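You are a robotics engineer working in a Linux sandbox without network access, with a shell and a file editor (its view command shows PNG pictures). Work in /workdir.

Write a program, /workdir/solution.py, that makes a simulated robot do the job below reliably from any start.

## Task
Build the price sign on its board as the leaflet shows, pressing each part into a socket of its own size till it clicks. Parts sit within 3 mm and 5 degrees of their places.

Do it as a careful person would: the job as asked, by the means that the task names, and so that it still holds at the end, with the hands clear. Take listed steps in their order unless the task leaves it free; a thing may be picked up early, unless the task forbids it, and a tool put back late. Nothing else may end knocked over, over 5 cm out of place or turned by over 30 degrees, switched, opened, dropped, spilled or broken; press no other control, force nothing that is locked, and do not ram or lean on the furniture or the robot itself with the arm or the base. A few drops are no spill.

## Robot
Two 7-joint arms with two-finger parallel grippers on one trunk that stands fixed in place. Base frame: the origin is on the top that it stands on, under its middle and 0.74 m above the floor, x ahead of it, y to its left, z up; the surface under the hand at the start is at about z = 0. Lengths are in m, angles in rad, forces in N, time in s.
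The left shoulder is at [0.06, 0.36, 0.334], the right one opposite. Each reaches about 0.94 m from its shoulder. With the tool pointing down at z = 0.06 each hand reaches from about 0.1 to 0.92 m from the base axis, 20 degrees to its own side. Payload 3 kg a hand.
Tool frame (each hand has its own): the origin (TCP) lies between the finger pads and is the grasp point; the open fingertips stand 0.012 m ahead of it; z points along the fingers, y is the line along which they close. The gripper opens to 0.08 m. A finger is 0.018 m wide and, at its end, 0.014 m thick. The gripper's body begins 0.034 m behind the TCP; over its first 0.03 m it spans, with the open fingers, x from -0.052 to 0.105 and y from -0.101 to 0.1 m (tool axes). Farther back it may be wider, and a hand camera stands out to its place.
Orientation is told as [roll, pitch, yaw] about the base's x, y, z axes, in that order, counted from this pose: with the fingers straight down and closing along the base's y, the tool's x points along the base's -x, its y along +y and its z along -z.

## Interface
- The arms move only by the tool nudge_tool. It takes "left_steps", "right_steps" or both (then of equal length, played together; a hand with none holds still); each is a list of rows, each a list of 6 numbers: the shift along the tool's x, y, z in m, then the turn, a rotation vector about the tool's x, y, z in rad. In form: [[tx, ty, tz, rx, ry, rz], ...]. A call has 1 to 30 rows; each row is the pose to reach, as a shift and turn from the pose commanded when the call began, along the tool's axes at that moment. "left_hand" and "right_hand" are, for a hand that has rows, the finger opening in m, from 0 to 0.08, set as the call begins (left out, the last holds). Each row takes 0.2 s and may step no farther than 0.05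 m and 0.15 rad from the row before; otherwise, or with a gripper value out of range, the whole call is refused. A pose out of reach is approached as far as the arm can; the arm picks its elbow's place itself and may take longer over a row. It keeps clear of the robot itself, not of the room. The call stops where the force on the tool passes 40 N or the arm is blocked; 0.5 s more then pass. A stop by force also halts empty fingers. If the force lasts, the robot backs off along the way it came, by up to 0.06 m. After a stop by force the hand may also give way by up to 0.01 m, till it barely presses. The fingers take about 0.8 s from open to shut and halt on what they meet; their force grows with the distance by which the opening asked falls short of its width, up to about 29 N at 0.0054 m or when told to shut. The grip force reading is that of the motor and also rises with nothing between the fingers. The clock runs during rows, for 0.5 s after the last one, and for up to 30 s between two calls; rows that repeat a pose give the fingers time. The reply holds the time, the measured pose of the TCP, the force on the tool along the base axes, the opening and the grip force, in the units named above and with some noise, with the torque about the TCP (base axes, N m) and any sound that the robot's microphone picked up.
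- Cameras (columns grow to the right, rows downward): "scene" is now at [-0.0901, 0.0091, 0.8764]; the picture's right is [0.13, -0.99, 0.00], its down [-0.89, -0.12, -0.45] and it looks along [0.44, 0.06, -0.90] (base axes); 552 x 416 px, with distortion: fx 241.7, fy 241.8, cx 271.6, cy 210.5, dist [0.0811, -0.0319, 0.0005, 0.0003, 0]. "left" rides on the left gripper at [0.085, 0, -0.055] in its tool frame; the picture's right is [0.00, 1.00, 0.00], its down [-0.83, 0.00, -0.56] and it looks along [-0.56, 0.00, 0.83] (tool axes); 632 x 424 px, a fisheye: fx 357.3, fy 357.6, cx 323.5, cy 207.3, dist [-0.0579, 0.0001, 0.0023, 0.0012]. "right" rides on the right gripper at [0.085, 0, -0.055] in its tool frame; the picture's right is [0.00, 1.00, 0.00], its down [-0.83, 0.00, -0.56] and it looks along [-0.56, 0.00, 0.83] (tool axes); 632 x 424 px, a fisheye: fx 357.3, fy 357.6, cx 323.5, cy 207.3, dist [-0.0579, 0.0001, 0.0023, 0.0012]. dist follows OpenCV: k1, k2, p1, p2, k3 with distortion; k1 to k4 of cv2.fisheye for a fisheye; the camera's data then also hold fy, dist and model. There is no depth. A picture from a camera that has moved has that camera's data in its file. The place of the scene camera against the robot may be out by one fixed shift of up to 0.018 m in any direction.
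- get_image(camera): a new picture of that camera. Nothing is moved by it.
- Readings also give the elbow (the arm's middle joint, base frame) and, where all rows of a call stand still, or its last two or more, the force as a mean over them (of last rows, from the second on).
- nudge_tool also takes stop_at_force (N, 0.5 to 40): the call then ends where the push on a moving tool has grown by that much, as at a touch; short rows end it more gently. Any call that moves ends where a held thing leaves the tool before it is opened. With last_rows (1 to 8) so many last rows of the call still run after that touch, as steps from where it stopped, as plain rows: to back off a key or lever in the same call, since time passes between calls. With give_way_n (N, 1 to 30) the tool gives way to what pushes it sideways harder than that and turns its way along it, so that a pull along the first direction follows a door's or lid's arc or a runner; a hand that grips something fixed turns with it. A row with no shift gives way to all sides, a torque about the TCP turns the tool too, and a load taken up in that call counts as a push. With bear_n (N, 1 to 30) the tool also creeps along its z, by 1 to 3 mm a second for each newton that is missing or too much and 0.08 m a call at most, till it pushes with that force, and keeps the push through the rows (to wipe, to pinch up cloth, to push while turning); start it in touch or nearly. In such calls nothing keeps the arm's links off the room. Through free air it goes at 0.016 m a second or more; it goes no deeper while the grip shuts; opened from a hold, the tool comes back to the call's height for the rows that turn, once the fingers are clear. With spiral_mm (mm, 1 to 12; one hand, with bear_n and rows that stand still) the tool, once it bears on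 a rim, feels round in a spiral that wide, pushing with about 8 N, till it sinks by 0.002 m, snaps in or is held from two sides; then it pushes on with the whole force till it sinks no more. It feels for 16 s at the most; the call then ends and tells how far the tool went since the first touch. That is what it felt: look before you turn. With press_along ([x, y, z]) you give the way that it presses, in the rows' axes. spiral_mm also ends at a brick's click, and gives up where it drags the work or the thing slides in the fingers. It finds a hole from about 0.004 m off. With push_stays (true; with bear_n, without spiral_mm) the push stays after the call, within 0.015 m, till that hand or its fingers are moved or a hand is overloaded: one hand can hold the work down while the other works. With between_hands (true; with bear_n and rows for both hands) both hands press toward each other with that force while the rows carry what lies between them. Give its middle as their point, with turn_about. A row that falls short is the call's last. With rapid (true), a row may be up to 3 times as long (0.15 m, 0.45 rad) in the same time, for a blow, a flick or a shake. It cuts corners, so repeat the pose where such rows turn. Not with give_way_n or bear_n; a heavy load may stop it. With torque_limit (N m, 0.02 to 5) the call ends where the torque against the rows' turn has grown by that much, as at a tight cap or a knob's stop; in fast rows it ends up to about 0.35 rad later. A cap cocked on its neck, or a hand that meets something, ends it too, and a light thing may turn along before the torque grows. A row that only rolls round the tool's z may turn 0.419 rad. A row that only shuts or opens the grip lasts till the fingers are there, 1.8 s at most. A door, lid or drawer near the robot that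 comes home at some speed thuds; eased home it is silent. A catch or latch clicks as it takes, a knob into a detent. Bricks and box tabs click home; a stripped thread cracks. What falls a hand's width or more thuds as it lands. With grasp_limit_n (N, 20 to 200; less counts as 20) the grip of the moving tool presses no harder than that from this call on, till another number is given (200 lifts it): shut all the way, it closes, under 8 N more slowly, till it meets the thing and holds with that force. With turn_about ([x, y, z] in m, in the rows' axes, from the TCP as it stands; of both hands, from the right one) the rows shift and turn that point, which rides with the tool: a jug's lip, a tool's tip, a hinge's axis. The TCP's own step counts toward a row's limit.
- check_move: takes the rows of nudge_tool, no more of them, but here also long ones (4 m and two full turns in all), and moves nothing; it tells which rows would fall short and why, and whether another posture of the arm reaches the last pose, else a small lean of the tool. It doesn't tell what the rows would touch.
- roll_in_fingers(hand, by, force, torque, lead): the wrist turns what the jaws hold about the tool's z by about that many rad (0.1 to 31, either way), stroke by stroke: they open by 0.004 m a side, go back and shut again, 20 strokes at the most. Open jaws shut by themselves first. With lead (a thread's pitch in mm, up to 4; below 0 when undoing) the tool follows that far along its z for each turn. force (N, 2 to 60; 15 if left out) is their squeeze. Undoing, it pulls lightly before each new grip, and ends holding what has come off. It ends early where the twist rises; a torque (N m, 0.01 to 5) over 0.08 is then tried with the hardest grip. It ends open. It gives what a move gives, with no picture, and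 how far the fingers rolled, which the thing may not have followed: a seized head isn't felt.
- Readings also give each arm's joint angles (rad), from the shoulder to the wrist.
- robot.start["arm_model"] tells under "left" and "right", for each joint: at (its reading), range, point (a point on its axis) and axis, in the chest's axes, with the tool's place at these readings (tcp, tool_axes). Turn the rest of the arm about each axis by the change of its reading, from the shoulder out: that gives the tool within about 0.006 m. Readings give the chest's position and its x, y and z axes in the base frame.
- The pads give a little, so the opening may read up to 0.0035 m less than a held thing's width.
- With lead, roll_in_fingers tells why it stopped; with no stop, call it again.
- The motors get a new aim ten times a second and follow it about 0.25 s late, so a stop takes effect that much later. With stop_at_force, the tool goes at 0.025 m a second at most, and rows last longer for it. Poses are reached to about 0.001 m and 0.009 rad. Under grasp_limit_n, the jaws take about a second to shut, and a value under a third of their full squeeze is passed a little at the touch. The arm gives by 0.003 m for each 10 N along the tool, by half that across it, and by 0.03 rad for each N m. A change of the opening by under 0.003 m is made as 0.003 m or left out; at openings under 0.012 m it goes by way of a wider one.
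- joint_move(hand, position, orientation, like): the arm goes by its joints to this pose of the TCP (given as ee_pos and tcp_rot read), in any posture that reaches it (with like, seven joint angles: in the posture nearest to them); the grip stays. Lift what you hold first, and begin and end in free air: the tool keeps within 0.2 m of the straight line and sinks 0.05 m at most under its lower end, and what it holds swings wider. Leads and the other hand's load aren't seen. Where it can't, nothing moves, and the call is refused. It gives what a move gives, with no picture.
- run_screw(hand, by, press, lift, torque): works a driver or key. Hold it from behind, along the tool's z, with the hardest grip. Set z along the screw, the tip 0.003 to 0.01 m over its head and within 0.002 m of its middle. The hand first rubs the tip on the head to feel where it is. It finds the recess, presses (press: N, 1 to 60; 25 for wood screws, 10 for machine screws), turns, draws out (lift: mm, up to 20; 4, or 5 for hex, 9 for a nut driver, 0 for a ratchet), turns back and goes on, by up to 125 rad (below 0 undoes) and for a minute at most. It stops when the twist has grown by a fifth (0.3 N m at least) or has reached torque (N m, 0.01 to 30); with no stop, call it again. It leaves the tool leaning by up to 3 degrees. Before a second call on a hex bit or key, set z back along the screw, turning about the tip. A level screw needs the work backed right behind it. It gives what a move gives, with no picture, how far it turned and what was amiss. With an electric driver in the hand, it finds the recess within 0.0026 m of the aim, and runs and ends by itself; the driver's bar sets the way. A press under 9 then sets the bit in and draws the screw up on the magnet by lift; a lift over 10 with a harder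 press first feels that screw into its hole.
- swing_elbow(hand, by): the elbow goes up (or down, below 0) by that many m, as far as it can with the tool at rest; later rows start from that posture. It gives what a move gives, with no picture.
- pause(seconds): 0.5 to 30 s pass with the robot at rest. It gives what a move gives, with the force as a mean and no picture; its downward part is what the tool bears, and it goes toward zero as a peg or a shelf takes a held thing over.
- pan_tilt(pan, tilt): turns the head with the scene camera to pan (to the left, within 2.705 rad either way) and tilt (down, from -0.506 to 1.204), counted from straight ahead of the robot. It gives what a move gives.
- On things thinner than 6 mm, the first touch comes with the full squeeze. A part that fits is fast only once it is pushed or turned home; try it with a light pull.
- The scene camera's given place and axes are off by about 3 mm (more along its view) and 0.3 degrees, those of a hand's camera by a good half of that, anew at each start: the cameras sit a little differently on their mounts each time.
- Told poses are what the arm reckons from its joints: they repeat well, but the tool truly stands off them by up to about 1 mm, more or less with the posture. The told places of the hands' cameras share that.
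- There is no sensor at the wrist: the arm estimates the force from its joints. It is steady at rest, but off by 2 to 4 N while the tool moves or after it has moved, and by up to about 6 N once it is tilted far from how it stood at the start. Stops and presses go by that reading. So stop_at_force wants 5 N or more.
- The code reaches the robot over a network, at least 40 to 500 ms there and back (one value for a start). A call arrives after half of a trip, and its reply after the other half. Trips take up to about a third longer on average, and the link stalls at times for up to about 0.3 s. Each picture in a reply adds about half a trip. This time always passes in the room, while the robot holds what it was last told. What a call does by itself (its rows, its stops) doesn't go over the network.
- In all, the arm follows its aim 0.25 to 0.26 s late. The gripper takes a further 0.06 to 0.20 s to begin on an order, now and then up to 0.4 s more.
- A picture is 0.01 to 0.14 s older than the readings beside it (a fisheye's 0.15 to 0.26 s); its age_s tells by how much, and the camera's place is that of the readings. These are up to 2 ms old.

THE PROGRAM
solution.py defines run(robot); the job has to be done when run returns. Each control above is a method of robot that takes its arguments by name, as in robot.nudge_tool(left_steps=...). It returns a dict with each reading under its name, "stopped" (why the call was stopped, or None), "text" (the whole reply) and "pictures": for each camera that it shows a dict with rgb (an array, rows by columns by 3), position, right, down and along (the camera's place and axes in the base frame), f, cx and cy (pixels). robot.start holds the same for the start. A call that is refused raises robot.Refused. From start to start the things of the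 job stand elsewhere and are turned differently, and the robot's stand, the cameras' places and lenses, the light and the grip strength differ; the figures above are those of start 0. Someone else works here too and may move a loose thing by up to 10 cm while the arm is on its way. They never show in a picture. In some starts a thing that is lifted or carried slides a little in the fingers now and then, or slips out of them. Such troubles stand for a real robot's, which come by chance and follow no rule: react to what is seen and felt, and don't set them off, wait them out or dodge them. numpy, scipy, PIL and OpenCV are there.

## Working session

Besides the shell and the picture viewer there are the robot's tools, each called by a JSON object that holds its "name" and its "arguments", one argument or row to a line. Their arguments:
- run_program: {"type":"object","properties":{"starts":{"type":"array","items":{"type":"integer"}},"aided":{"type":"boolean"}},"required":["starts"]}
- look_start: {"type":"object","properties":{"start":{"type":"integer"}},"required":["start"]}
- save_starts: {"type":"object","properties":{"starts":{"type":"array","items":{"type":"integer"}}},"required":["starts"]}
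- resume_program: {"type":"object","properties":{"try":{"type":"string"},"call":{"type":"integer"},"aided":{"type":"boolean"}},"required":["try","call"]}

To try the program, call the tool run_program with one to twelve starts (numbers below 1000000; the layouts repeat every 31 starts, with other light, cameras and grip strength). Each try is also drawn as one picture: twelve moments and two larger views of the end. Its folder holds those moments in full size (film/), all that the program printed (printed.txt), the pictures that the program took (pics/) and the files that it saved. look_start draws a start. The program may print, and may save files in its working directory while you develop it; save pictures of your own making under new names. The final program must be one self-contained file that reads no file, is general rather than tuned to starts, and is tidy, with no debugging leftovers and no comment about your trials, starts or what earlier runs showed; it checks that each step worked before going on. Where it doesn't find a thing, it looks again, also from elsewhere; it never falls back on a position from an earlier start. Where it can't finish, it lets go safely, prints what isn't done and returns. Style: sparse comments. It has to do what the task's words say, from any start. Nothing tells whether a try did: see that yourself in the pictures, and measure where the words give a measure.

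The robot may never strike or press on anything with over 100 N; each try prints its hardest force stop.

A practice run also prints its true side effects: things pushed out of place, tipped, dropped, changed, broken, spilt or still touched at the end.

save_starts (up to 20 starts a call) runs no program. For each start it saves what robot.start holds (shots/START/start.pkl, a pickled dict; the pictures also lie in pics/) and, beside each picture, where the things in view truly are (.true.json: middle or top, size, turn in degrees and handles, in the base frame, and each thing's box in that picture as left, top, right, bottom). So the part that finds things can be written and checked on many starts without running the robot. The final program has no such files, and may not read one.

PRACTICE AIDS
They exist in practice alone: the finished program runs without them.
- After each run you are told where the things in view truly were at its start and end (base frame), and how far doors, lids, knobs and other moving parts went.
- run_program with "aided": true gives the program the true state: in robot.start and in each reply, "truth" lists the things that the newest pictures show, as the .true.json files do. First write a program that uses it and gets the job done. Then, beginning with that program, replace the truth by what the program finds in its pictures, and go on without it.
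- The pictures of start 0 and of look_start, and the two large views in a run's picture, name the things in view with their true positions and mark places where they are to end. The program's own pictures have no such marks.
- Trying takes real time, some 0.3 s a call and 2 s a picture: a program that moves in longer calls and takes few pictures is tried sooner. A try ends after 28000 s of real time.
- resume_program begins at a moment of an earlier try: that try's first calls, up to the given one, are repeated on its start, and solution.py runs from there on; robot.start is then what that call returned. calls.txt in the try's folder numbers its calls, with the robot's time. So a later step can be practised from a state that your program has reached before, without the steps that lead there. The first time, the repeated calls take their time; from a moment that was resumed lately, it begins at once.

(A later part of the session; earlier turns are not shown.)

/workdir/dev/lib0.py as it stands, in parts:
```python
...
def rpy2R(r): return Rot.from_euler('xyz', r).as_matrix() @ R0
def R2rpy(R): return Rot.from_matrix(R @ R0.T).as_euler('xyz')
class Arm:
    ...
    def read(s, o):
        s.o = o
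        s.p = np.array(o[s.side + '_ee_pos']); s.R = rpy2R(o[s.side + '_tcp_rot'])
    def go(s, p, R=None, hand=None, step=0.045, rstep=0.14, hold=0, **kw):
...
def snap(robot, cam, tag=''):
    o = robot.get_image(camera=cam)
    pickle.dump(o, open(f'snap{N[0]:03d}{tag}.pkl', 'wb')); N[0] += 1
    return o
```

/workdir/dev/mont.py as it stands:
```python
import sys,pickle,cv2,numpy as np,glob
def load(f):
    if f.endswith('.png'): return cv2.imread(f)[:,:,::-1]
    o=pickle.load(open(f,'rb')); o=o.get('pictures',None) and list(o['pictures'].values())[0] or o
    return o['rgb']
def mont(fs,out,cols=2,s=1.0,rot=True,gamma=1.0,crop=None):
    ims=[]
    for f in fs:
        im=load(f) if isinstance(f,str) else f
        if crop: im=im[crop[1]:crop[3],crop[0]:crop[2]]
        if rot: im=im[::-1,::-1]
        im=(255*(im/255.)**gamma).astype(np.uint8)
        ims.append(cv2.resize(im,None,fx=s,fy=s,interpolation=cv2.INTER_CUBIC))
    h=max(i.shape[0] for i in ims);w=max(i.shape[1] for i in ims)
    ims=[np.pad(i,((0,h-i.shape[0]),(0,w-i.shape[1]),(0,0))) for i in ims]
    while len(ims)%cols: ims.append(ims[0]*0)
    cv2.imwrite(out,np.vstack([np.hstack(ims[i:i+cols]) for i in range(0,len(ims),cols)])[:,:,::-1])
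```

View /workdir/dev/m0.png

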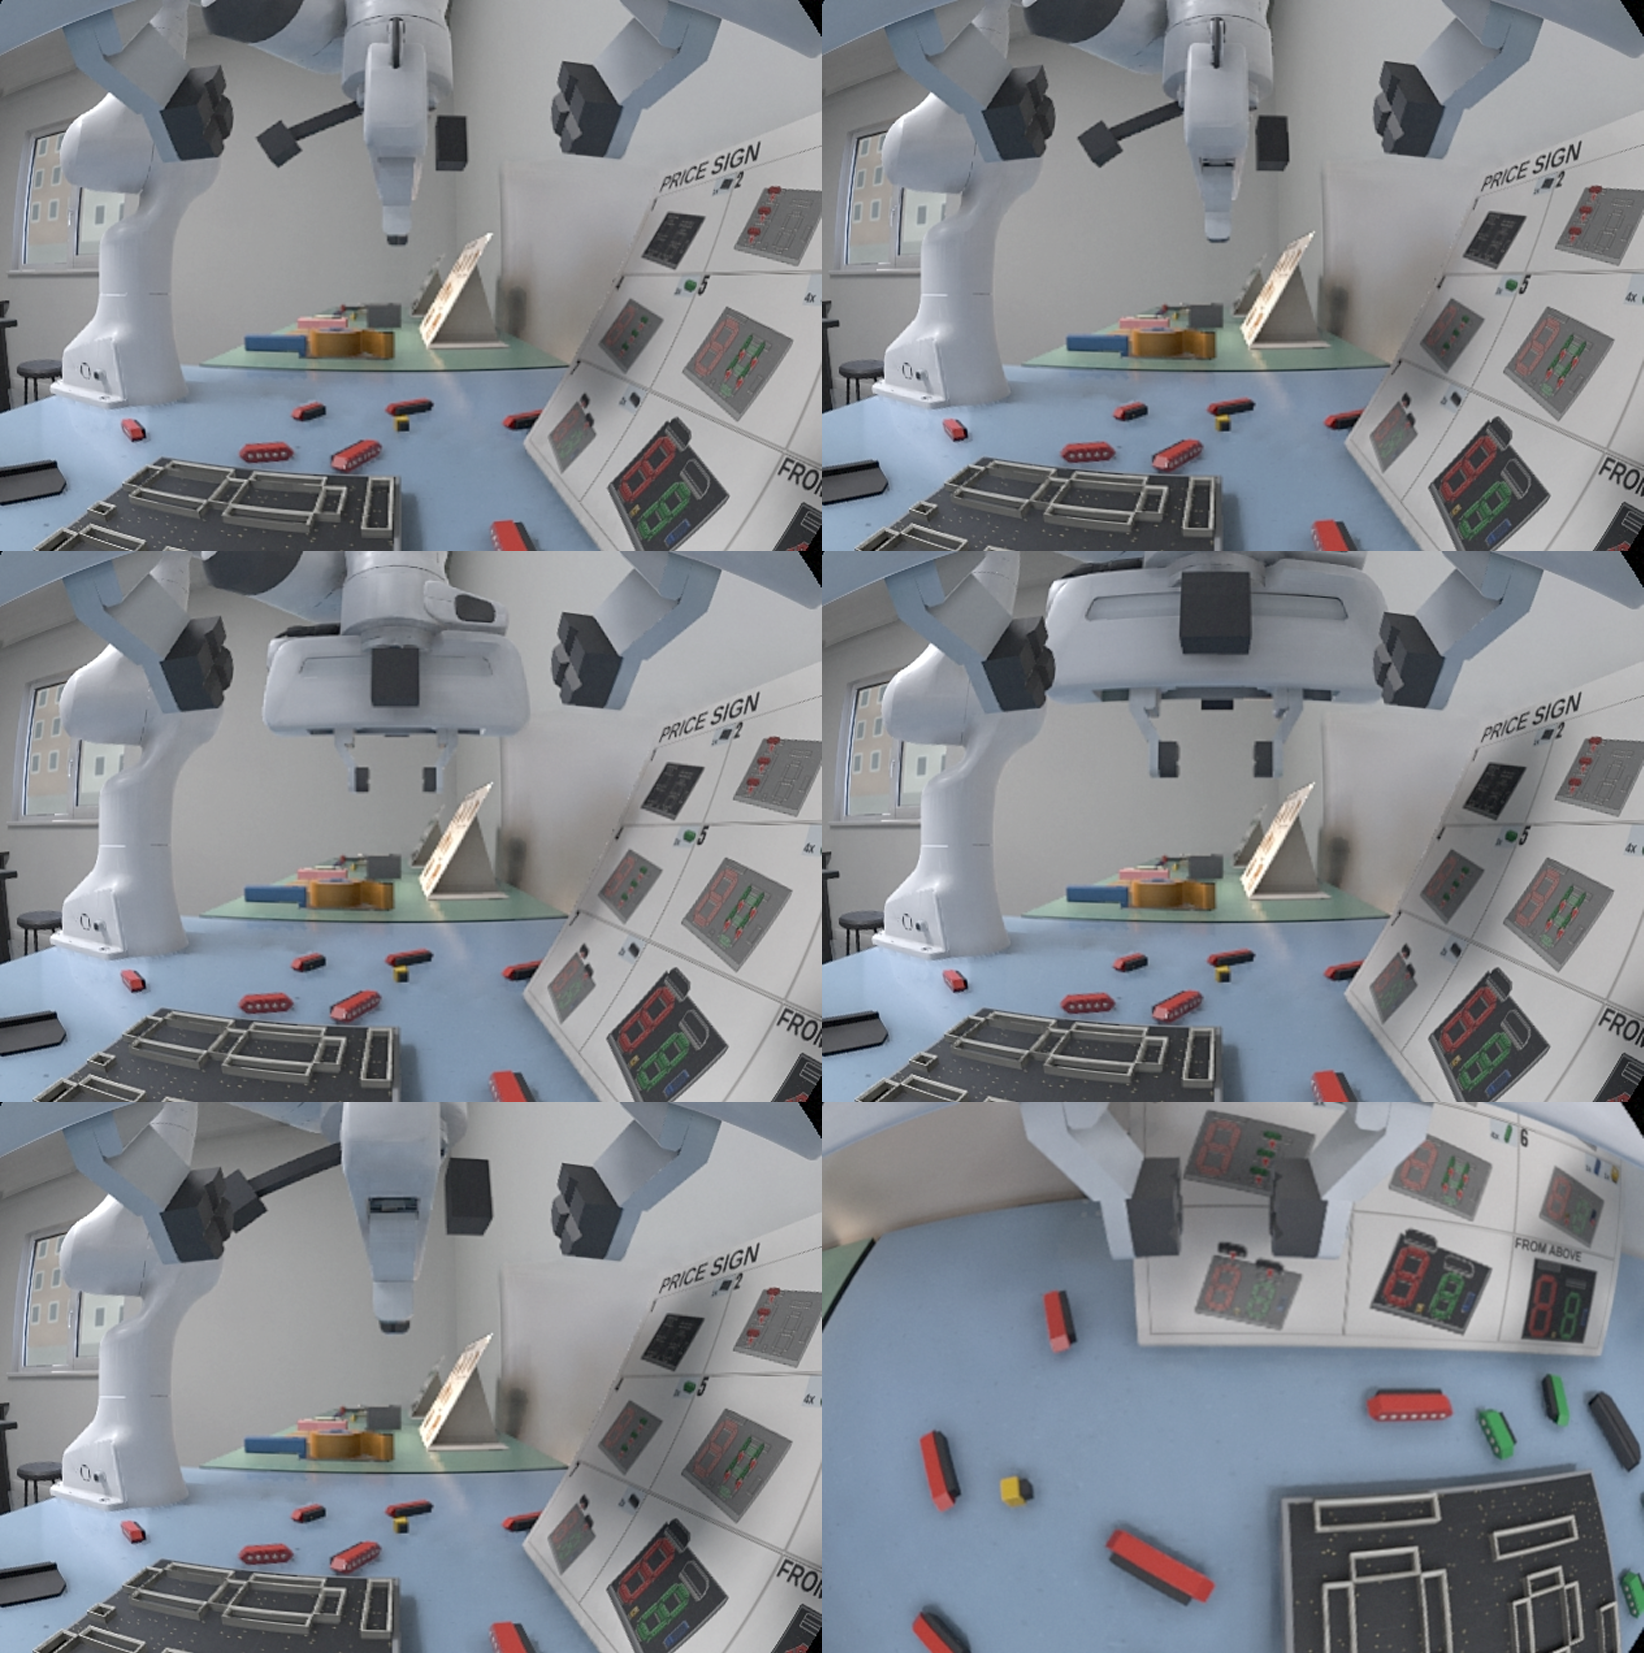

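View /workdir/dev/m1.png

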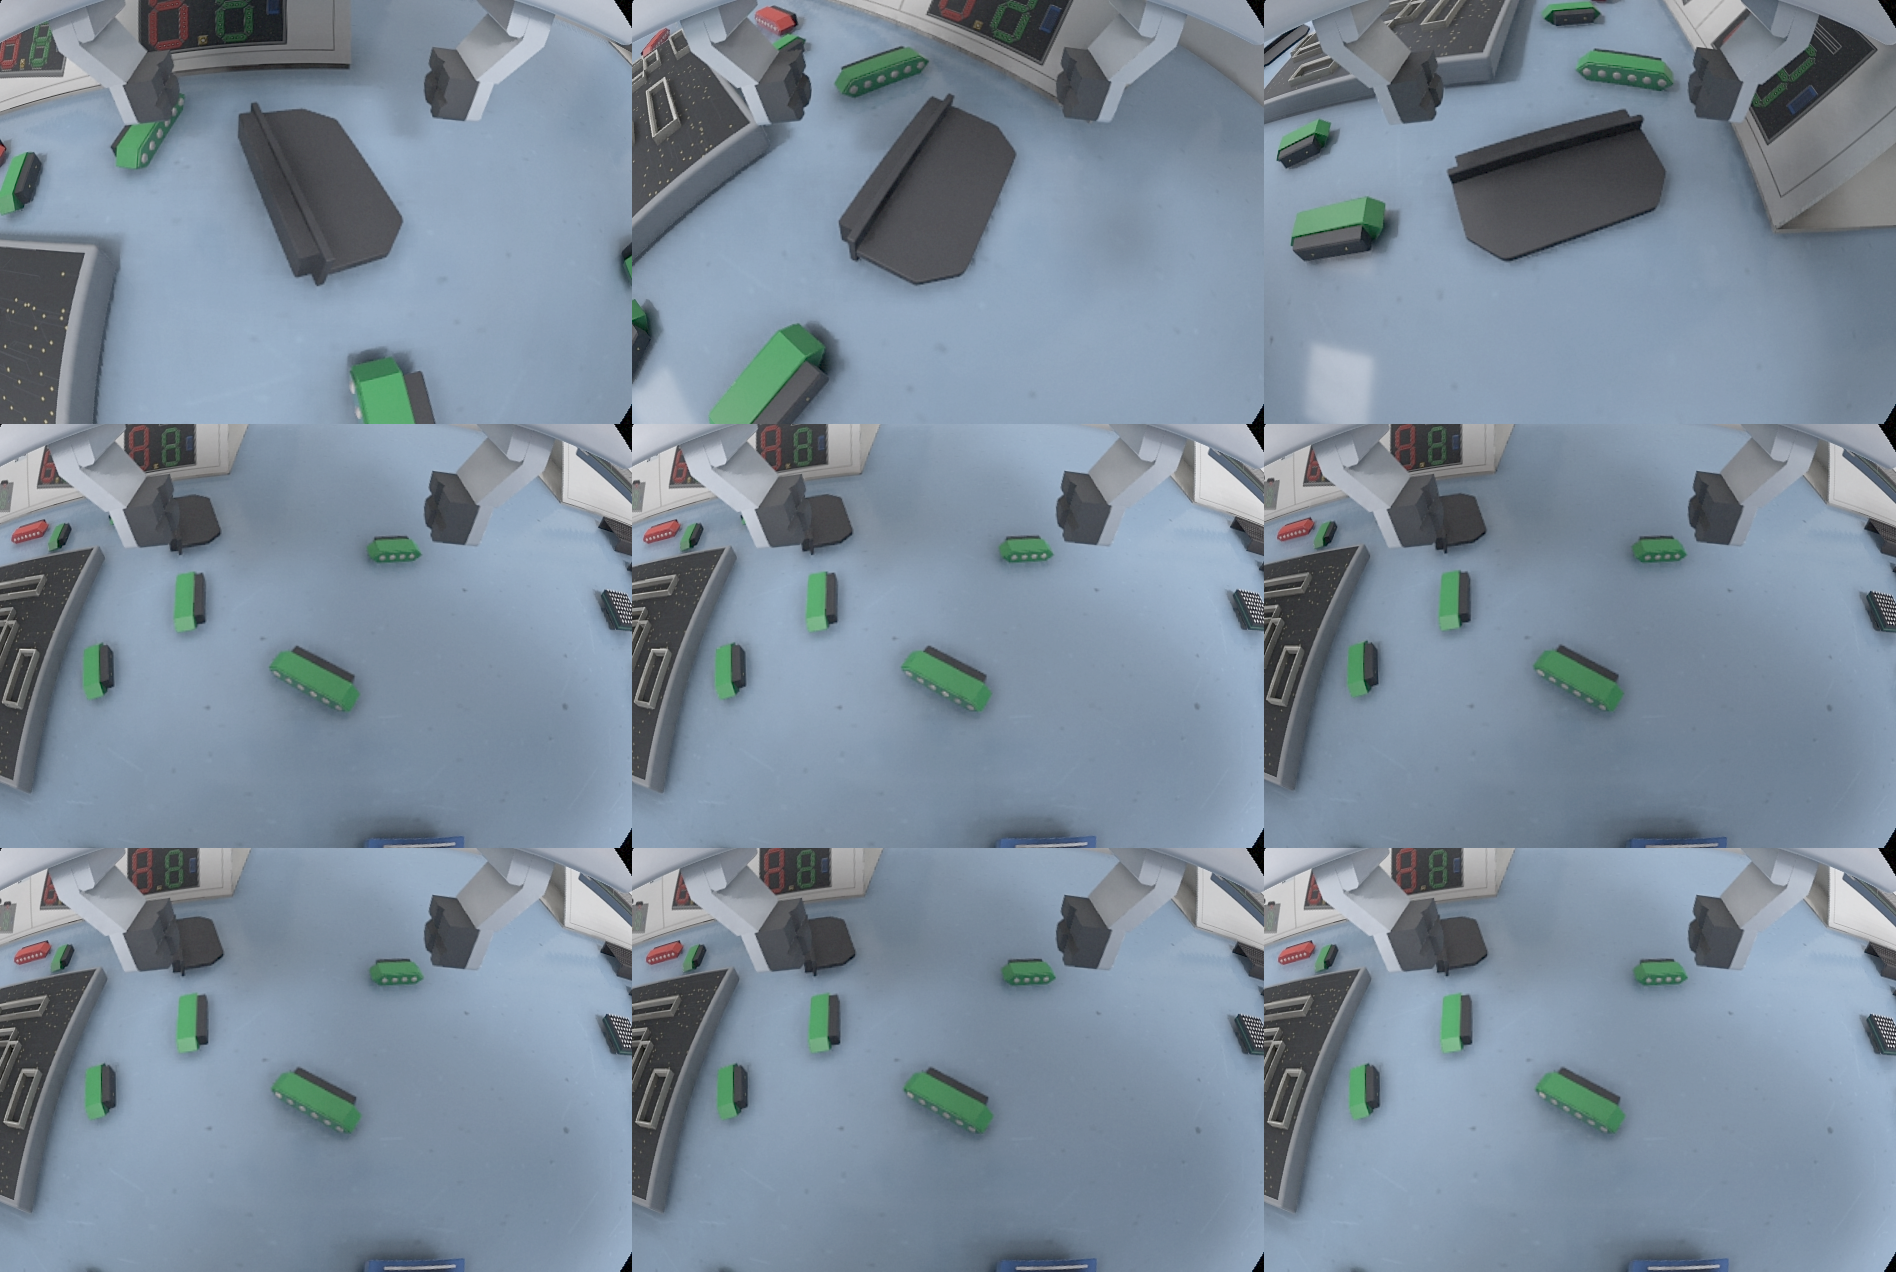

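```bash
cd /workdir; grep -h -o '{"name": "[^"]*\(driver\|hood\|visor\|shade\)[^}]*}' -r shots/*/pics/*.true.json | head -30; grep -h -o '"name": "[^"]*"' -r shots/*/pics/*.true.json | sort | uniq -c
cat > dev/geo.py <<'EOF'
import numpy as np, cv2, pickle
def pic(f):
    o=pickle.load(open(f,'rb')); return list(o['pictures'].values())[0]
def project(c,P):
    P=np.asarray(P,float); sh=P.shape[:-1]
    Rm=np.array([c['right'],c['down'],c['along']]); q=(P.reshape(-1,3)-c['position'])@Rm.T
    k=c['dist']
    if c['model']=='fisheye':
        r=np.hypot(q[:,0],q[:,1])+1e-12; t=np.arctan2(r,q[:,2]); t2=t*t
        td=t*(1+t2*(k[0]+t2*(k[1]+t2*(k[2]+t2*k[3]))))
        x,y=q[:,0]*td/r,q[:,1]*td/r
    else:
        x,y=q[:,0]/q[:,2],q[:,1]/q[:,2]; r2=x*x+y*y; g=1+r2*(k[0]+r2*(k[1]+r2*k[4]))
        x,y=x*g+2*k[2]*x*y+k[3]*(r2+2*x*x),y*g+k[2]*(r2+2*y*y)+2*k[3]*x*y
    return np.stack([c['f']*x+c['cx'],c['fy']*y+c['cy']],-1).reshape(*sh,2)
def ortho(c,o,ex,ey,xs,ys):
    X,Y=np.meshgrid(xs,ys); P=np.array(o)+X[...,None]*np.array(ex)+Y[...,None]*np.array(ey)
    uv=project(c,P).astype(np.float32)
    return cv2.remap(c['rgb'],uv[...,0],uv[...,1],cv2.INTER_CUBIC)
EOF
python3 -c "
import sys; sys.path.insert(0,'dev')
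from geo import *
xs=np.arange(-130,130,0.16)/1e3; ys=-np.arange(-105,105,0.16)/1e3
ims=[ortho(pic(f'runs/004_start3/snap{i:03d}.pkl'),[0.325,0,0.024],[0,-1,0],[1,0,0],xs,ys) for i in range(10,15)]
im=np.median(ims,0); im=(255*(im/255)**0.6).astype(np.uint8)
for v in range(-120,121,10):
    u=int((v+130)/0.16); cv2.line(im,(u,0),(u,15),(255,255,0)); cv2.putText(im,str(v),(u-12,30),0,0.45,(255,255,0))
for v in range(-100,101,10):
    u=int((105-v)/0.16); cv2.line(im,(0,u),(15,u),(255,255,0)); cv2.putText(im,str(v),(18,u+4),0,0.45,(255,255,0))
cv2.imwrite('dev/m0.png',im[:,:,::-1])
"
```

```text
{"name": "blue driver", "centre": [0.314, 0.235, 0.01], "size": [0.018, 0.044, 0.02], "yaw": -179.0, "tilt": 0, "foot_top_z": [0.0, 0.02], "box": [50, -28, 100, 10]}
{"name": "blue driver", "centre": [0.314, 0.235, 0.01], "size": [0.018, 0.044, 0.02], "yaw": -179.0, "tilt": 0, "foot_top_z": [0.0, 0.02], "box": [485, -65, 537, -32]}
{"name": "blue driver", "centre": [0.314, 0.235, 0.01], "size": [0.018, 0.044, 0.02], "yaw": -179.0, "tilt": 0, "foot_top_z": [0.0, 0.02], "box": [302, 195, 313, 206]}
{"name": "blue driver", "centre": [0.105, -0.185, 0.01], "size": [0.018, 0.044, 0.02], "yaw": -130.0, "tilt": 0, "foot_top_z": [0.0, 0.02]}
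{"name": "blue driver", "centre": [0.105, -0.185, 0.01], "size": [0.018, 0.044, 0.02], "yaw": -130.0, "tilt": 0, "foot_top_z": [0.0, 0.02]}
{"name": "blue driver", "centre": [0.105, -0.185, 0.01], "size": [0.018, 0.044, 0.02], "yaw": -130.0, "tilt": 0, "foot_top_z": [0.0, 0.02], "box": [315, 259, 325, 272]}
{"name": "blue driver", "centre": [0.375, -0.144, 0.01], "size": [0.018, 0.044, 0.02], "yaw": 152.0, "tilt": 0, "foot_top_z": [0.0, 0.02], "box": [40, -10, 85, 36]}
{"name": "blue driver", "centre": [0.375, -0.144, 0.01], "size": [0.018, 0.044, 0.02], "yaw": 152.0, "tilt": 0, "foot_top_z": [0.0, 0.02], "box": [438, -55, 493, -12]}
{"name": "blue driver", "centre": [0.375, -0.144, 0.01], "size": [0.018, 0.044, 0.02], "yaw": 152.0, "tilt": 0, "foot_top_z": [0.0, 0.02], "box": [315, 208, 326, 217]}
{"name": "blue driver", "centre": [0.178, -0.043, 0.01], "size": [0.018, 0.044, 0.02], "yaw": -171.0, "tilt": 0, "foot_top_z": [0.0, 0.02], "box": [7, -87, 45, -45]}
{"name": "blue driver", "centre": [0.178, -0.043, 0.01], "size": [0.018, 0.044, 0.02], "yaw": -171.0, "tilt": 0, "foot_top_z": [0.0, 0.02]}
{"name": "blue driver", "centre": [0.178, -0.043, 0.01], "size": [0.018, 0.044, 0.02], "yaw": -171.0, "tilt": 0, "foot_top_z": [0.0, 0.02], "box": [315, 263, 329, 273]}
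{"name": "blue driver", "centre": [0.539, -0.319, 0.01], "size": [0.018, 0.044, 0.02], "yaw": 1.0, "tilt": 0, "foot_top_z": [0.0, 0.02], "box": [15, 59, 53, 90]}
{"name": "blue driver", "centre": [0.539, -0.319, 0.01], "size": [0.018, 0.044, 0.02], "yaw": 1.0, "tilt": 0, "foot_top_z": [0.0, 0.02], "box": [476, 181, 520, 204]}
{"name": "blue driver", "centre": [0.539, -0.319, 0.01], "size": [0.018, 0.044, 0.02], "yaw": 1.0, "tilt": 0, "foot_top_z": [0.0, 0.02], "box": [340, 154, 353, 160]}
     15 "name": "blue driver"
    372 "name": "long green bar"
    366 "name": "long red bar"
    276 "name": "short green bar"
    279 "name": "short red bar"
     93 "name": "sign board"
     87 "name": "yellow dot"
```

View /workdir/dev/m0.png

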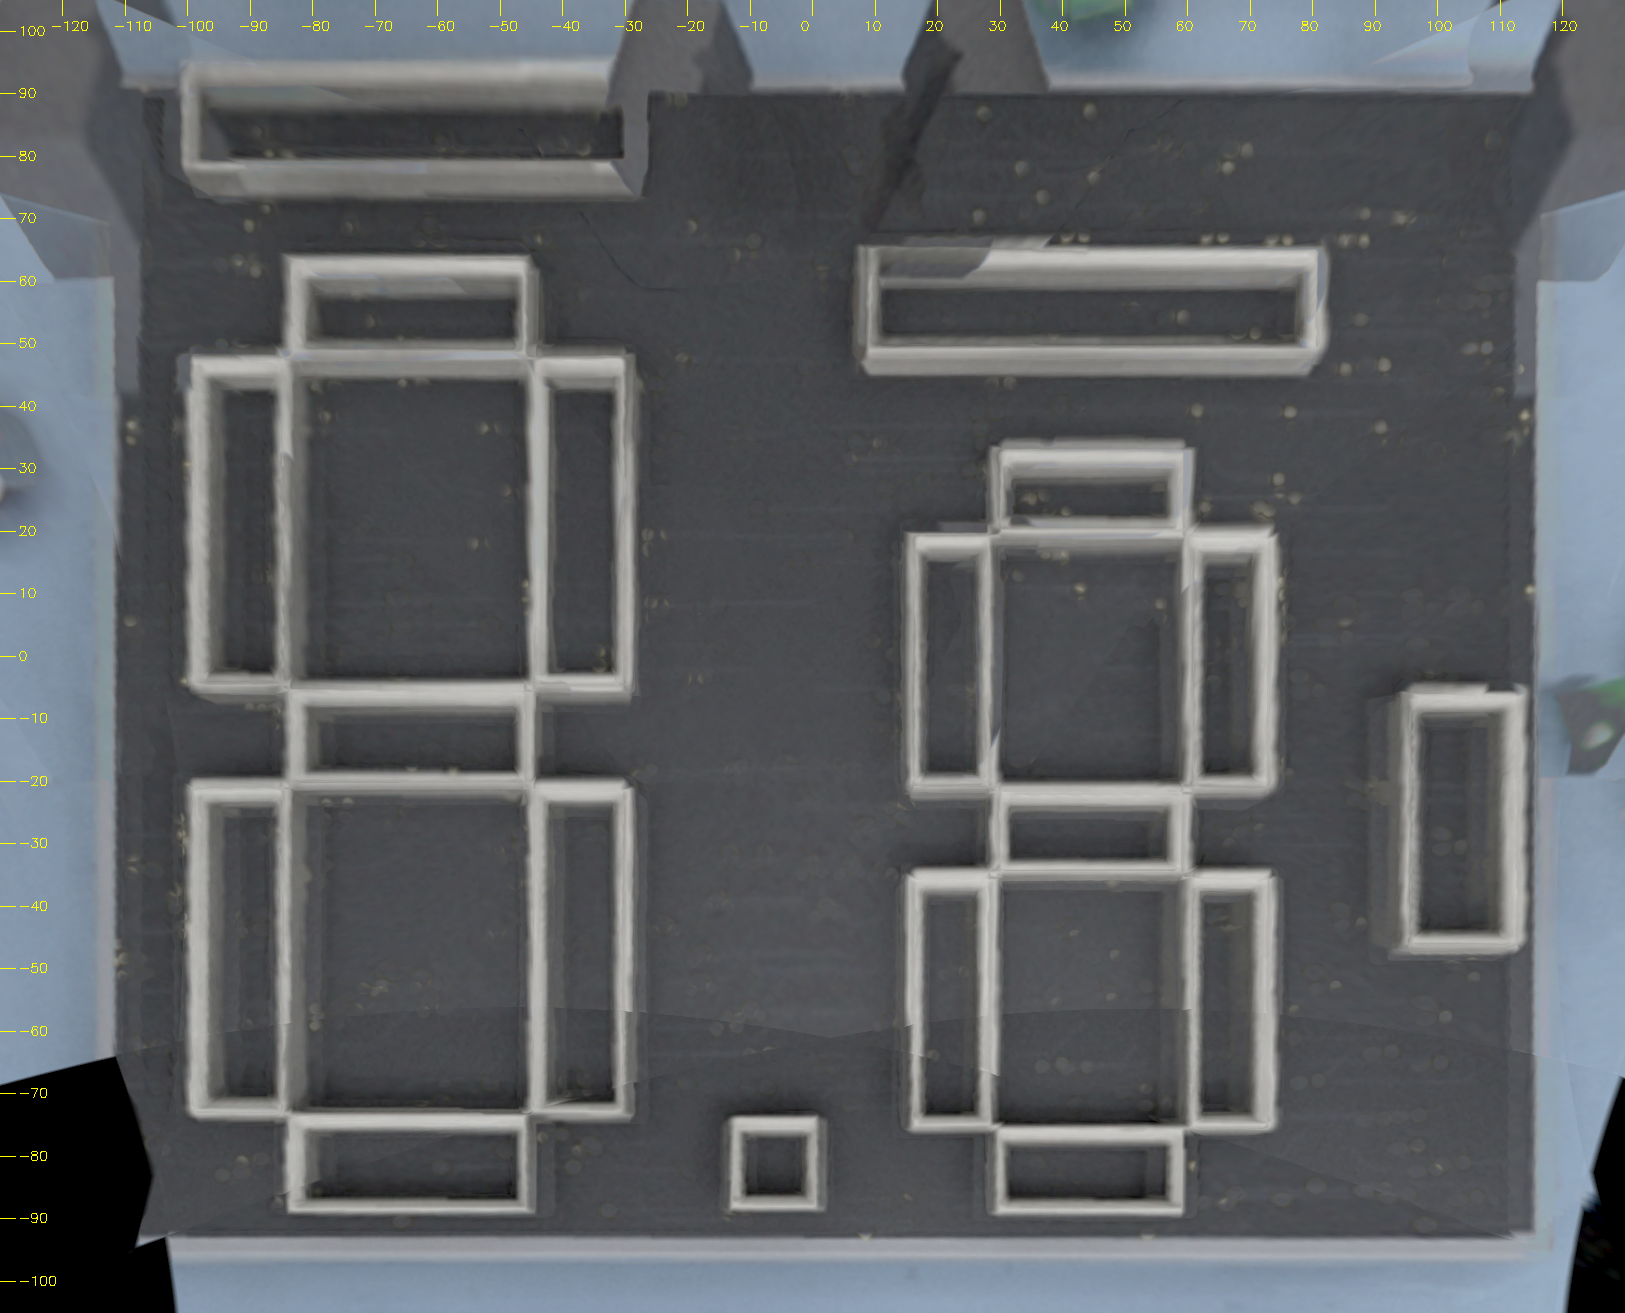

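```bash
cd /workdir; cat > dev/kin0.py <<'EOF'
import numpy as np, pickle
from scipy.spatial.transform import Rotation as Rot
from lib0 import rpy2R
DH=[(0,0.333,0),(0,0,-np.pi/2),(0,0.316,np.pi/2),(0.0825,0,np.pi/2),(-0.0825,0.384,-np.pi/2),(0,0,np.pi/2),(0.088,0,np.pi/2)]
def fk(q):
    T=np.eye(4); out=[]
    for (a,d,al),t in zip(DH,q):
        c,s,ca,sa=np.cos(t),np.sin(t),np.cos(al),np.sin(al)
        T=T@np.array([[c,-s,0,a],[s*ca,c*ca,-sa,-d*sa],[s*sa,c*sa,ca,d*ca],[0,0,0,1]]); out.append(T)
    return out
for i in (0,1,12,22,7):
    s=pickle.load(open(f'../shots/{i}/start.pkl','rb'))
    for side,sg in (('left',-1),('right',1)):
        m=s['arm_model'][side]; r=np.array(m['at'])
        q=np.array([sg*r[0],r[1],sg*r[2],-r[3],sg*r[4],np.pi-r[5],sg*r[6]])
        F=fk(q); T=F[-1]; 
        Rt=np.array(m['tool_axes']).T; 
        print(i,side,np.round(T[:3,:3].T@(np.array(m['tcp'])+[0,0,0.333]-[0.06,-0.36*sg,0]-T[:3,3]),4),np.round(Rot.from_matrix(T[:3,:3].T@Rt).as_rotvec(),4), np.round([np.dot(F[k][:3,2],m['axis'][k]) for k in range(7)],3), s['chest position'], np.round(np.array(m['tcp'])+s['chest position']-s[side+'_ee_pos'],4))
EOF
cd dev; python3 kin0.py
```

```text
0 left [ 0.     -0.      0.2069] [1.0000e-04 2.0000e-04 3.1415e+00] [-1.  1. -1. -1. -1. -1. -1.] [0.0, 0.0001, 0.3342] [-0.0001  0.0003  0.0004]
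0 right [ 0.     -0.      0.2069] [-0.0000e+00  1.0000e-04  3.1415e+00] [ 1.  1.  1. -1.  1. -1.  1.] [0.0, 0.0001, 0.3342] [0.     0.0001 0.0004]
1 left [ 0.    -0.     0.207] [-3.0000e-04 -0.0000e+00 -3.1416e+00] [-1.  1. -1. -1. -1. -1. -1.] [0.0, 0.0, 0.334] [ 0.0001 -0.0002 -0.0002]
1 right [ 0.     -0.      0.2069] [-1.0000e-04  1.0000e-04 -3.1415e+00] [ 1.  1.  1. -1.  1. -1.  1.] [0.0, 0.0, 0.334] [ 0.     -0.0002  0.0001]
12 left [0.    0.    0.207] [ 2.0000e-04 -0.0000e+00  3.1415e+00] [-1.  1. -1. -1. -1. -1. -1.] [-0.0, -0.0001, 0.334] [ 0.     -0.0002 -0.0001]
12 right [-0.00e+00  1.00e-04  2.07e-01] [-1.0000e-04  2.0000e-04  3.1414e+00] [ 1.  1.  1. -1.  1. -1.  1.] [-0.0, -0.0001, 0.334] [-0.0001  0.0001  0.0003]
22 left [-0.     0.     0.207] [ 0.0000e+00 -1.0000e-04 -3.1415e+00] [-1.  1. -1. -1. -1. -1. -1.] [-0.0001, -0.0, 0.334] [-0.0004  0.0001  0.0001]
22 right [-0.     0.     0.207] [ 1.0000e-04 -2.0000e-04 -3.1416e+00] [ 1.  1.  1. -1.  1. -1.  1.] [-0.0001, -0.0, 0.334] [0.     0.0002 0.    ]
7 left [ 0.    -0.     0.207] [-1.0000e-04  0.0000e+00  3.1415e+00] [-1.  1. -1. -1. -1. -1. -1.] [-0.0001, -0.0, 0.334] [-0.0002 -0.0001  0.    ]
7 right [ 0.     -0.      0.2069] [-0.      0.      3.1415] [ 1.  1.  1. -1.  1. -1.  1.] [-0.0001, -0.0, 0.334] [ 0.     -0.0002  0.    ]
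```

```bash
cd /workdir; cat > dev/kin1.py <<'EOF'
BASE = {'left': np.array([0.06, 0.36, 0.001]), 'right': np.array([0.06, -0.36, 0.001])}
DH = ((0, 0.333, 0), (0, 0, -1), (0, 0.316, 1), (0.0825, 0, 1), (-0.0825, 0.384, -1), (0, 0, 1), (0.088, 0, 1))
TOOL = 0.207
QMAX = np.array([2.862, 1.727, 2.862, -0.105, 2.862, 3.717, 2.077])
QMIN = np.array([-2.862, -1.727, -2.862, -3.036, -2.862, 0.018, -3.647])
def told(side, q):
    s = -1 if side == 'left' else 1
    return np.asarray(q) * [s, 1, s, -1, s, -1, s] + [0, 0, 0, 0, 0, np.pi, 0]
def turn(i, q):
    c, s, k = np.cos(q), np.sin(q), DH[i][2]
    R = np.zeros(np.shape(q) + (3, 3)); R[..., 0, 0], R[..., 0, 1] = c, -s
    if k == 0: R[..., 1, 0], R[..., 1, 1], R[..., 2, 2] = s, c, 1
    else: R[..., 2, 0], R[..., 2, 1], R[..., 1, 2] = k * s, k * c, -k
    return R
def fk(side, q):
    q = np.atleast_2d(q); R = np.tile(np.eye(3), (len(q), 1, 1)); p = np.tile(BASE[side], (len(q), 1)); out = []
    for i, (a, d, _) in enumerate(DH):
        p = p + a * R[:, :, 0]; R = R @ turn(i, q[:, i]); p = p + d * R[:, :, 2]; out.append((p, R))
    out.append((p + TOOL * R[:, :, 2], R * [-1, -1, 1]))
    return out
def ik(side, p, R, n=72):
    lo, hi = QMIN.copy(), QMAX.copy()
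    if side == 'left': lo[6], hi[6] = -2.077, 3.647
    q7 = np.linspace(lo[6], hi[6], n)
    R6 = (R * [-1, -1, 1]) @ turn(6, q7).transpose(0, 2, 1)
    v = BASE[side] + [0, 0, 0.333] - (p - TOOL * R[:, 2] - 0.088 * R6[:, :, 0])
    a, b = np.hypot(0.316, 0.0825), np.hypot(0.384, 0.0825)
    with np.errstate(invalid='ignore'):
        q4 = np.arccos((a * a + b * b - (v * v).sum(1)) / (2 * a * b)) - np.pi - np.arctan2(0.0825, 0.316) - np.arctan2(0.0825, 0.384)
        wx = 0.0825 - 0.0825 * np.cos(q4) - 0.316 * np.sin(q4)
        wz = -0.384 + 0.0825 * np.sin(q4) - 0.316 * np.cos(q4)
        v6 = np.einsum('nji,nj->ni', R6, v); s5 = np.arcsin(v6[:, 2] / wx)
    out = []
    for q5 in (s5, np.where(s5 > 0, np.pi, -np.pi) - s5):
        q6 = (np.arctan2(wz, wx * np.cos(q5)) - np.arctan2(v6[:, 1], v6[:, 0]) + 1) % (2 * np.pi) - 1
        R3 = R6 @ (turn(3, q4) @ turn(4, q5) @ turn(5, q6)).transpose(0, 2, 1)
        for s in (1, -1):
            out.append(np.c_[np.arctan2(s * R3[:, 1, 2], s * R3[:, 0, 2]), s * np.arccos(np.clip(R3[:, 2, 2], -1, 1)), np.arctan2(s * R3[:, 2, 1], -s * R3[:, 2, 0]), q4, q5, q6, q7])
    q = np.vstack(out)
    return q[((q > lo) & (q < hi)).all(1)]
def tool(z, x):
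    z = np.array(z, float); z /= np.linalg.norm(z); x = np.array(x, float); x -= z * (x @ z); x /= np.linalg.norm(x)
    return np.c_[x, np.cross(z, x), z]
def margin(side,q):
    lo, hi = QMIN.copy(), QMAX.copy()
    if side == 'left': lo[6], hi[6] = -2.077, 3.647
    return np.minimum(q-lo,hi-q).min(-1)
EOF
cat dev/lib0.py dev/kin1.py > dev/t.py; cat >> dev/t.py <<'EOF'
np.set_printoptions(precision=3,suppress=True,linewidth=150)
s=pickle.load(open('shots/3/start.pkl','rb'))
for side in BASE:
    q=told(side,s[side+'_joint angles']); p,R=fk(side,q)[-1]; print(p,s[side+'_ee_pos'])
    Q=ik(side,p[0],R[0]); P,RR=fk(side,Q)[-1]; print(len(Q),abs(P-p).max(),abs(RR-R).max(),Q[abs(Q-q).sum(1).argmin()],q)
H=np.array([0.33,0,0.17])
for tb in (20,35,50,65):
  for sx in (1,-1):
    t=np.radians(tb); f=np.radians(15)
    Z=np.array([0,-np.sin(t),np.cos(t)]); Y=np.array([0,np.cos(t),np.sin(t)]); X=np.cross(Y,Z)
    RA=tool(-(Y*np.cos(f)-Z*np.sin(f)),-Z); RB=tool(-Z,sx*X)
    for side,R in (('left',RA),('right',RB)):
        Q=ik(side,H,R,200); m=margin(side,Q); print(tb,sx,side,len(Q),m.max().round(2) if len(Q) else 0,Q[m.argmax()] if len(Q) else '')
EOF
python3 dev/t.py
```

```text
[[0.541 0.094 0.276]] [0.5406, 0.0948, 0.2757]
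39 6.661338147750939e-16 1.5478070214403061e-15 [-1.088  0.077  0.591 -2.14  -0.052  2.206 -0.465] [-0.724  0.066  0.222 -2.14  -0.017  2.207 -0.49 ]
[[ 0.422 -0.335  0.298]] [0.4222, -0.3353, 0.2988]
46 3.3306690738754696e-16 5.044792708575052e-16 [ 0.056 -0.538  0.011 -2.691  0.008  2.152  0.062] [ 0.012 -0.539  0.054 -2.691  0.035  2.152  0.04 ]
20 1 left 201 0.36 [ 0.863  0.9   -1.313 -2.673 -1.878  2.522  3.273]
20 1 right 178 0.44 [-0.85   1.156  1.536 -2.6   -1.437  2.286 -1.403]
20 -1 left 201 0.36 [ 0.863  0.9   -1.313 -2.673 -1.878  2.522  3.273]
20 -1 right 175 0.44 [-0.576 -0.865  1.515 -2.596  1.527  2.123 -0.138]
35 1 left 335 0.4 [ 0.849  0.807 -1.471 -2.637 -2.057  2.793  3.244]
35 1 right 340 0.39 [-0.867  0.899  1.364 -2.65  -1.519  2.852 -1.375]
35 -1 left 335 0.4 [ 0.849  0.807 -1.471 -2.637 -2.057  2.793  3.244]
35 -1 right 326 0.38 [-1.013  0.097  1.98  -2.651  1.497  2.888 -0.483]
50 1 left 383 0.52 [ 0.829  1.095 -1.199 -2.513  2.333  3.119 -0.783]
50 1 right 370 0.54 [-0.704  0.714  1.533 -2.494  2.31   3.174  1.415]
50 -1 left 383 0.52 [ 0.829  1.095 -1.199 -2.513  2.333  3.119 -0.783]
50 -1 right 391 0.54 [-0.704  0.712  1.534 -2.495  2.306  3.173 -1.72 ]
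65 1 left 439 0.41 [ 0.67   0.606 -1.646 -2.621 -1.553  3.288  2.353]
65 1 right 320 0.51 [-0.825  1.021  1.469 -2.531  2.352  3.071  1.07 ]
65 -1 left 439 0.41 [ 0.67   0.606 -1.646 -2.621 -1.553  3.288  2.353]
65 -1 right 347 0.5 [-0.825  1.018  1.47  -2.532  2.348  3.069 -2.065]
```

```bash
cd /workdir; cat dev/lib0.py dev/kin1.py > solution.py; cat >> solution.py <<'EOF'
import time
np.set_printoptions(precision=3,suppress=True,linewidth=150)
def jm(A, p, R, q=None):
    q0 = told(A.side, A.o[A.side + '_joint angles'])
    if q is None:
        Q = ik(A.side, np.array(p), R, 300); c = (abs(Q - q0) ** 2).sum(1) + 0.3 / margin(A.side, Q); q = Q[c.argmin()]
    t0 = A.o['time']; w = time.time()
    try:
        o = A.r.joint_move(hand=A.side, position=list(map(float, p)), orientation=list(map(float, R2rpy(R))), like=list(map(float, told(A.side, q))))
    except A.r.Refused as e:
        print('REFUSED', e); return None
    A.read(o); A.cp, A.cR = np.array(p, float), R
    print('jm', A.side, 'dq', q - q0, 'err', told(A.side, o[A.side + '_joint angles']) - q, 'dp', (A.p - p) * 1e3, o['stopped'], 'dt', o['time'] - t0, time.time() - w)
    return o
def extra(o):
    return [l for l in o['text'].split('\n') if not l.startswith(('time', 'left_', 'right_', 'chest', 'head'))]
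def run(robot):
    L, R = Arm(robot, 'left'), Arm(robot, 'right')
    H = np.array([0.33, 0, 0.19])
    for ph, za, sx in ((15, -0.004, 1), (0, -0.004, 1), (0, 0.012, 1), (25, 0.012, 1)):
        t = np.radians(45); f = np.radians(ph)
        Z = np.array([0, -np.sin(t), np.cos(t)]); Y = np.array([0, np.cos(t), np.sin(t)]); X = np.cross(Y, Z)
        RA = tool(-(Y * np.cos(f) - Z * np.sin(f)), -Z); RB = tool(-Z, sx * X)
        o = jm(R, H + Z * 0.1, RB); L.o = R.o
        o = jm(L, H + za * Z + 0.006 * Y, RA); R.o = L.o
        if o: print(extra(o))
        o = L.go(L.cp, hand=0.028); o = R.go(R.cp, hand=0.028, hold=2); print(extra(o))
        rows = [[0, 0, d, 0, 0, 0] for d in np.arange(0.042, 0.1, 0.002)]
        o = robot.check_move(right_steps=rows); print(ph, za, o['text'], o.keys())
        if ph == 15:
            o = R.go(H + Z * 0.021, step=0.01, stop_at_force=8); print(o['text'])
            snap(robot, 'left'); snap(robot, 'right'); snap(robot, 'scene')
            o = R.go(H + Z * 0.1); print(extra(o))
    jm(R, [0.35, -0.3, 0.25], rpy2R([0, 0, 0]))
    L.o = R.o
    jm(L, [0.35, 0.3, 0.25], rpy2R([0, 0, 0]))
    R.o = L.o
    jm(R, [0.3, -0.05, 0.15], rpy2R([0, 0, 3.1])); snap(robot, 'right')
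    jm(R, [0.25, -0.1, 0.12], rpy2R([0, -0.3, 2.6])); snap(robot, 'right')
    jm(R, [0.25, -0.14, 0.1], rpy2R([0, -0.3, -1.9])); snap(robot, 'right')
    jm(R, [0.35, -0.2, 0.25], rpy2R([0, 0, -1.]))
    jm(R, [0.3, -0.8, 0.3], rpy2R([0, 0, -1.]))
    jm(R, [0.06, -0.8, 0.3], rpy2R([0, 0, -1.57]))
    L.o = R.o
    jm(L, [0.2, -0.1, 0.2], rpy2R([0, 0, -1.]))
    jm(L, [0.215, -0.33, 0.1], rpy2R([0, 0, -1.57])); o = snap(robot, 'left')
    jm(L, [0.23, -0.33, 0.05], rpy2R([0, 0, 0])); o = snap(robot, 'left')
    jm(L, [0.215, -0.32, 0.05], rpy2R([0, 0, -1.57])); o = snap(robot, 'left')
    jm(L, [0.25, -0.33, 0.05], rpy2R([0, 0, -3.1])); o = snap(robot, 'left')
    o = robot.pan_tilt(pan=0, tilt=1.1); snap(robot, 'scene')
EOF
```

```text
(no output)
```

{"name": "run_program", "arguments": {
  "starts": [3]
}}

```text
start 3: the program crashed; ended at 7 s after 6 calls; force stops 0; side effects: none; picture: runs/006_start3/film.png
truly, at the start (base frame, m): sign board middle [0.325, 0.0, 0.012], turned -90.0 degrees; short red bar middle [0.15, 0.197, 0.007], turned -42.0 degrees; short red bar middle [0.319, 0.316, 0.007], turned -122.0 degrees; short red bar middle [0.303, 0.183, 0.007], turned 23.0 degrees; long red bar middle [0.487, 0.026, 0.007], turned 0.0 degrees; long red bar middle [0.562, 0.274, 0.007], turned -69.0 degrees; long red bar middle [0.435, 0.34, 0.007], turned -58.0 degrees; long red bar middle [0.382, 0.187, 0.007], turned 152.0 degrees; short green bar middle [0.463, -0.042, 0.006], turned -167.0 degrees; short green bar middle [0.316, -0.158, 0.006], turned -161.0 degrees; short green bar middle [0.415, -0.349, 0.006], turned -83.0 degrees; long green bar middle [0.18, -0.174, 0.006], turned 103.0 degrees; long green bar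 middle [0.49, -0.113, 0.006], turned 78.0 degrees; long green bar middle [0.313, -0.291, 0.006], turned -32.0 degrees; long green bar middle [0.368, -0.212, 0.006], turned -79.0 degrees; yellow dot middle [0.424, 0.275, 0.007], turned -74.0 degrees
truly, at the end (base frame, m): sign board middle [0.325, 0.0, 0.012], turned -90.0 degrees; short red bar middle [0.15, 0.197, 0.007], turned -42.0 degrees; short red bar middle [0.319, 0.316, 0.007], turned -122.0 degrees; short red bar middle [0.303, 0.183, 0.007], turned 23.0 degrees; long red bar middle [0.487, 0.026, 0.007], turned 0.0 degrees; long red bar middle [0.562, 0.274, 0.007], turned -69.0 degrees; long red bar middle [0.435, 0.34, 0.007], turned -58.0 degrees; long red bar middle [0.382, 0.187, 0.007], turned 152.0 degrees; short green bar middle [0.463, -0.042, 0.006], turned -167.0 degrees; short green bar middle [0.316, -0.158, 0.006], turned -161.0 degrees; short green bar middle [0.415, -0.349, 0.006], turned -83.0 degrees; long green bar middle [0.18, -0.174, 0.006], turned 103.0 degrees; long green bar middle [0.49, -0.113, 0.006], turned 78.0 degrees; long green bar middle [0.313, -0.291, 0.006], turned -32.0 degrees; long green bar middle [0.368, -0.212, 0.006], turned -79.0 degrees; yellow dot middle [0.424, 0.275, 0.007], turned -74.0 degrees
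REFUSED it found no way there; nothing moved
jm left dq [ 1.512  0.765 -1.386 -0.707  0.79   1.352  1.17 ] err [-0.01  -0.012  0.003  0.    -0.002  0.011 -0.012] dp [-0.1   -0.571  0.086] None dt 3.5 3.1614012718200684
[]
["right joints allow a turn about the tool's z of: [2.793, -4.538]"]
15 -0.004 every row is in reach dict_keys(['stopped', 'text', 'every row is in reach', 'pictures'])
Traceback (most recent call last):
  File "solution.py", line 107, in run
    o = R.go(H + Z * 0.021, step=0.01, stop_at_force=8); print(o['text'])
  File "solution.py", line 21, in go
    o = s.r.nudge_tool(**a, **kw); s.read(o)
Refused: the rows must be a list of 1 to 30 entries
```

```bash
cd /workdir; d=$(ls -d runs/* | tail -1); echo $d; cat $d/printed.txt | cut -c1-900; python3 -c "
import sys; sys.path.insert(0,'dev')
from mont import *
f=sorted(glob.glob('$d/snap*.pkl'))
mont(f,'dev/m0.png',3,1.0,gamma=0.7)
"
```

```text
runs/006_start3
REFUSED it found no way there; nothing moved
jm left dq [ 1.512  0.765 -1.386 -0.707  0.79   1.352  1.17 ] err [-0.01  -0.012  0.003  0.    -0.002  0.011 -0.012] dp [-0.1   -0.571  0.086] None dt 3.5 3.1614012718200684
[]
["right joints allow a turn about the tool's z of: [2.793, -4.538]"]
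15 -0.004 every row is in reach dict_keys(['stopped', 'text', 'every row is in reach', 'pictures'])
Traceback (most recent call last):
  File "solution.py", line 107, in run
    o = R.go(H + Z * 0.021, step=0.01, stop_at_force=8); print(o['text'])
  File "solution.py", line 21, in go
    o = s.r.nudge_tool(**a, **kw); s.read(o)
Refused: the rows must be a list of 1 to 30 entriesTraceback (most recent call last):
  File "<string>", line 5, in <module>
    mont(f,'dev/m0.png',3,1.0,gamma=0.7)
    ~~~~^^^^^^^^^^^^^^^^^^^^^^^^^^^^^^^^
  File "/workdir/dev/mont.py", line 14, in mont
    h=max(i.shape[0] for i in ims);w=max(i.shape[1] for i in ims)
ValueError: max() iterable argument is empty
```

```bash
cd /workdir; python3 - <<'EOF'
s=open('solution.py').read()
a=s.index('def jm('); b=s.index('def extra')
s=s[:a]+'''def jm(A, p, R, q=None):
    q0 = told(A.side, A.o[A.side + '_joint angles'])
    if q is None:
        Q = ik(A.side, np.array(p), R, 300); c = (abs(Q - q0) ** 2).sum(1) + 0.3 / margin(A.side, Q); q = Q[c.argmin()]
    path = q0 + np.linspace(0, 1, 21)[:, None] * (q - q0); P = fk(A.side, path)[-1][0]
    print('plan', A.side, q0, q, 'sink', min(P[0, 2], P[-1, 2]) - P[:, 2].min(), 'dev', np.linalg.norm(P - np.linspace(P[0], P[-1], 21), axis=1).max())
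    o = jm1(A, q)
    if o is None:
        for k in (5, 10, 15, 20): o = jm1(A, path[k])
    return o
def jm1(A, q):
    p, R = fk(A.side, q)[-1]; p, R = p[0], R[0]
    q0 = told(A.side, A.o[A.side + '_joint angles'])
    t0 = A.o['time']; w = time.time()
    try:
        o = A.r.joint_move(hand=A.side, position=list(map(float, p)), orientation=list(map(float, R2rpy(R))), like=list(map(float, told(A.side, q))))
    except A.r.Refused as e:
        print('REFUSED', e, time.time() - w); return None
    A.read(o); A.cp, A.cR = np.array(p, float), R
    print('  jm', A.side, 'dq', abs(q - q0).max().round(2), 'err', told(A.side, o[A.side + '_joint angles']) - q, 'dp', (A.p - p) * 1e3, o['stopped'], 'dt', round(o['time'] - t0,1), round(time.time() - w,1))
    return o
'''+s[b:]
s=s.replace("    H = np.array([0.33, 0, 0.19])\n","    H = np.array([0.33, 0, 0.19])\n    jm(L, [0.4, 0.3, 0.25], rpy2R([0, 0, 0])); R.o = L.o\n")
open('solution.py','w').write(s)
EOF
```

```text
(no output)
```

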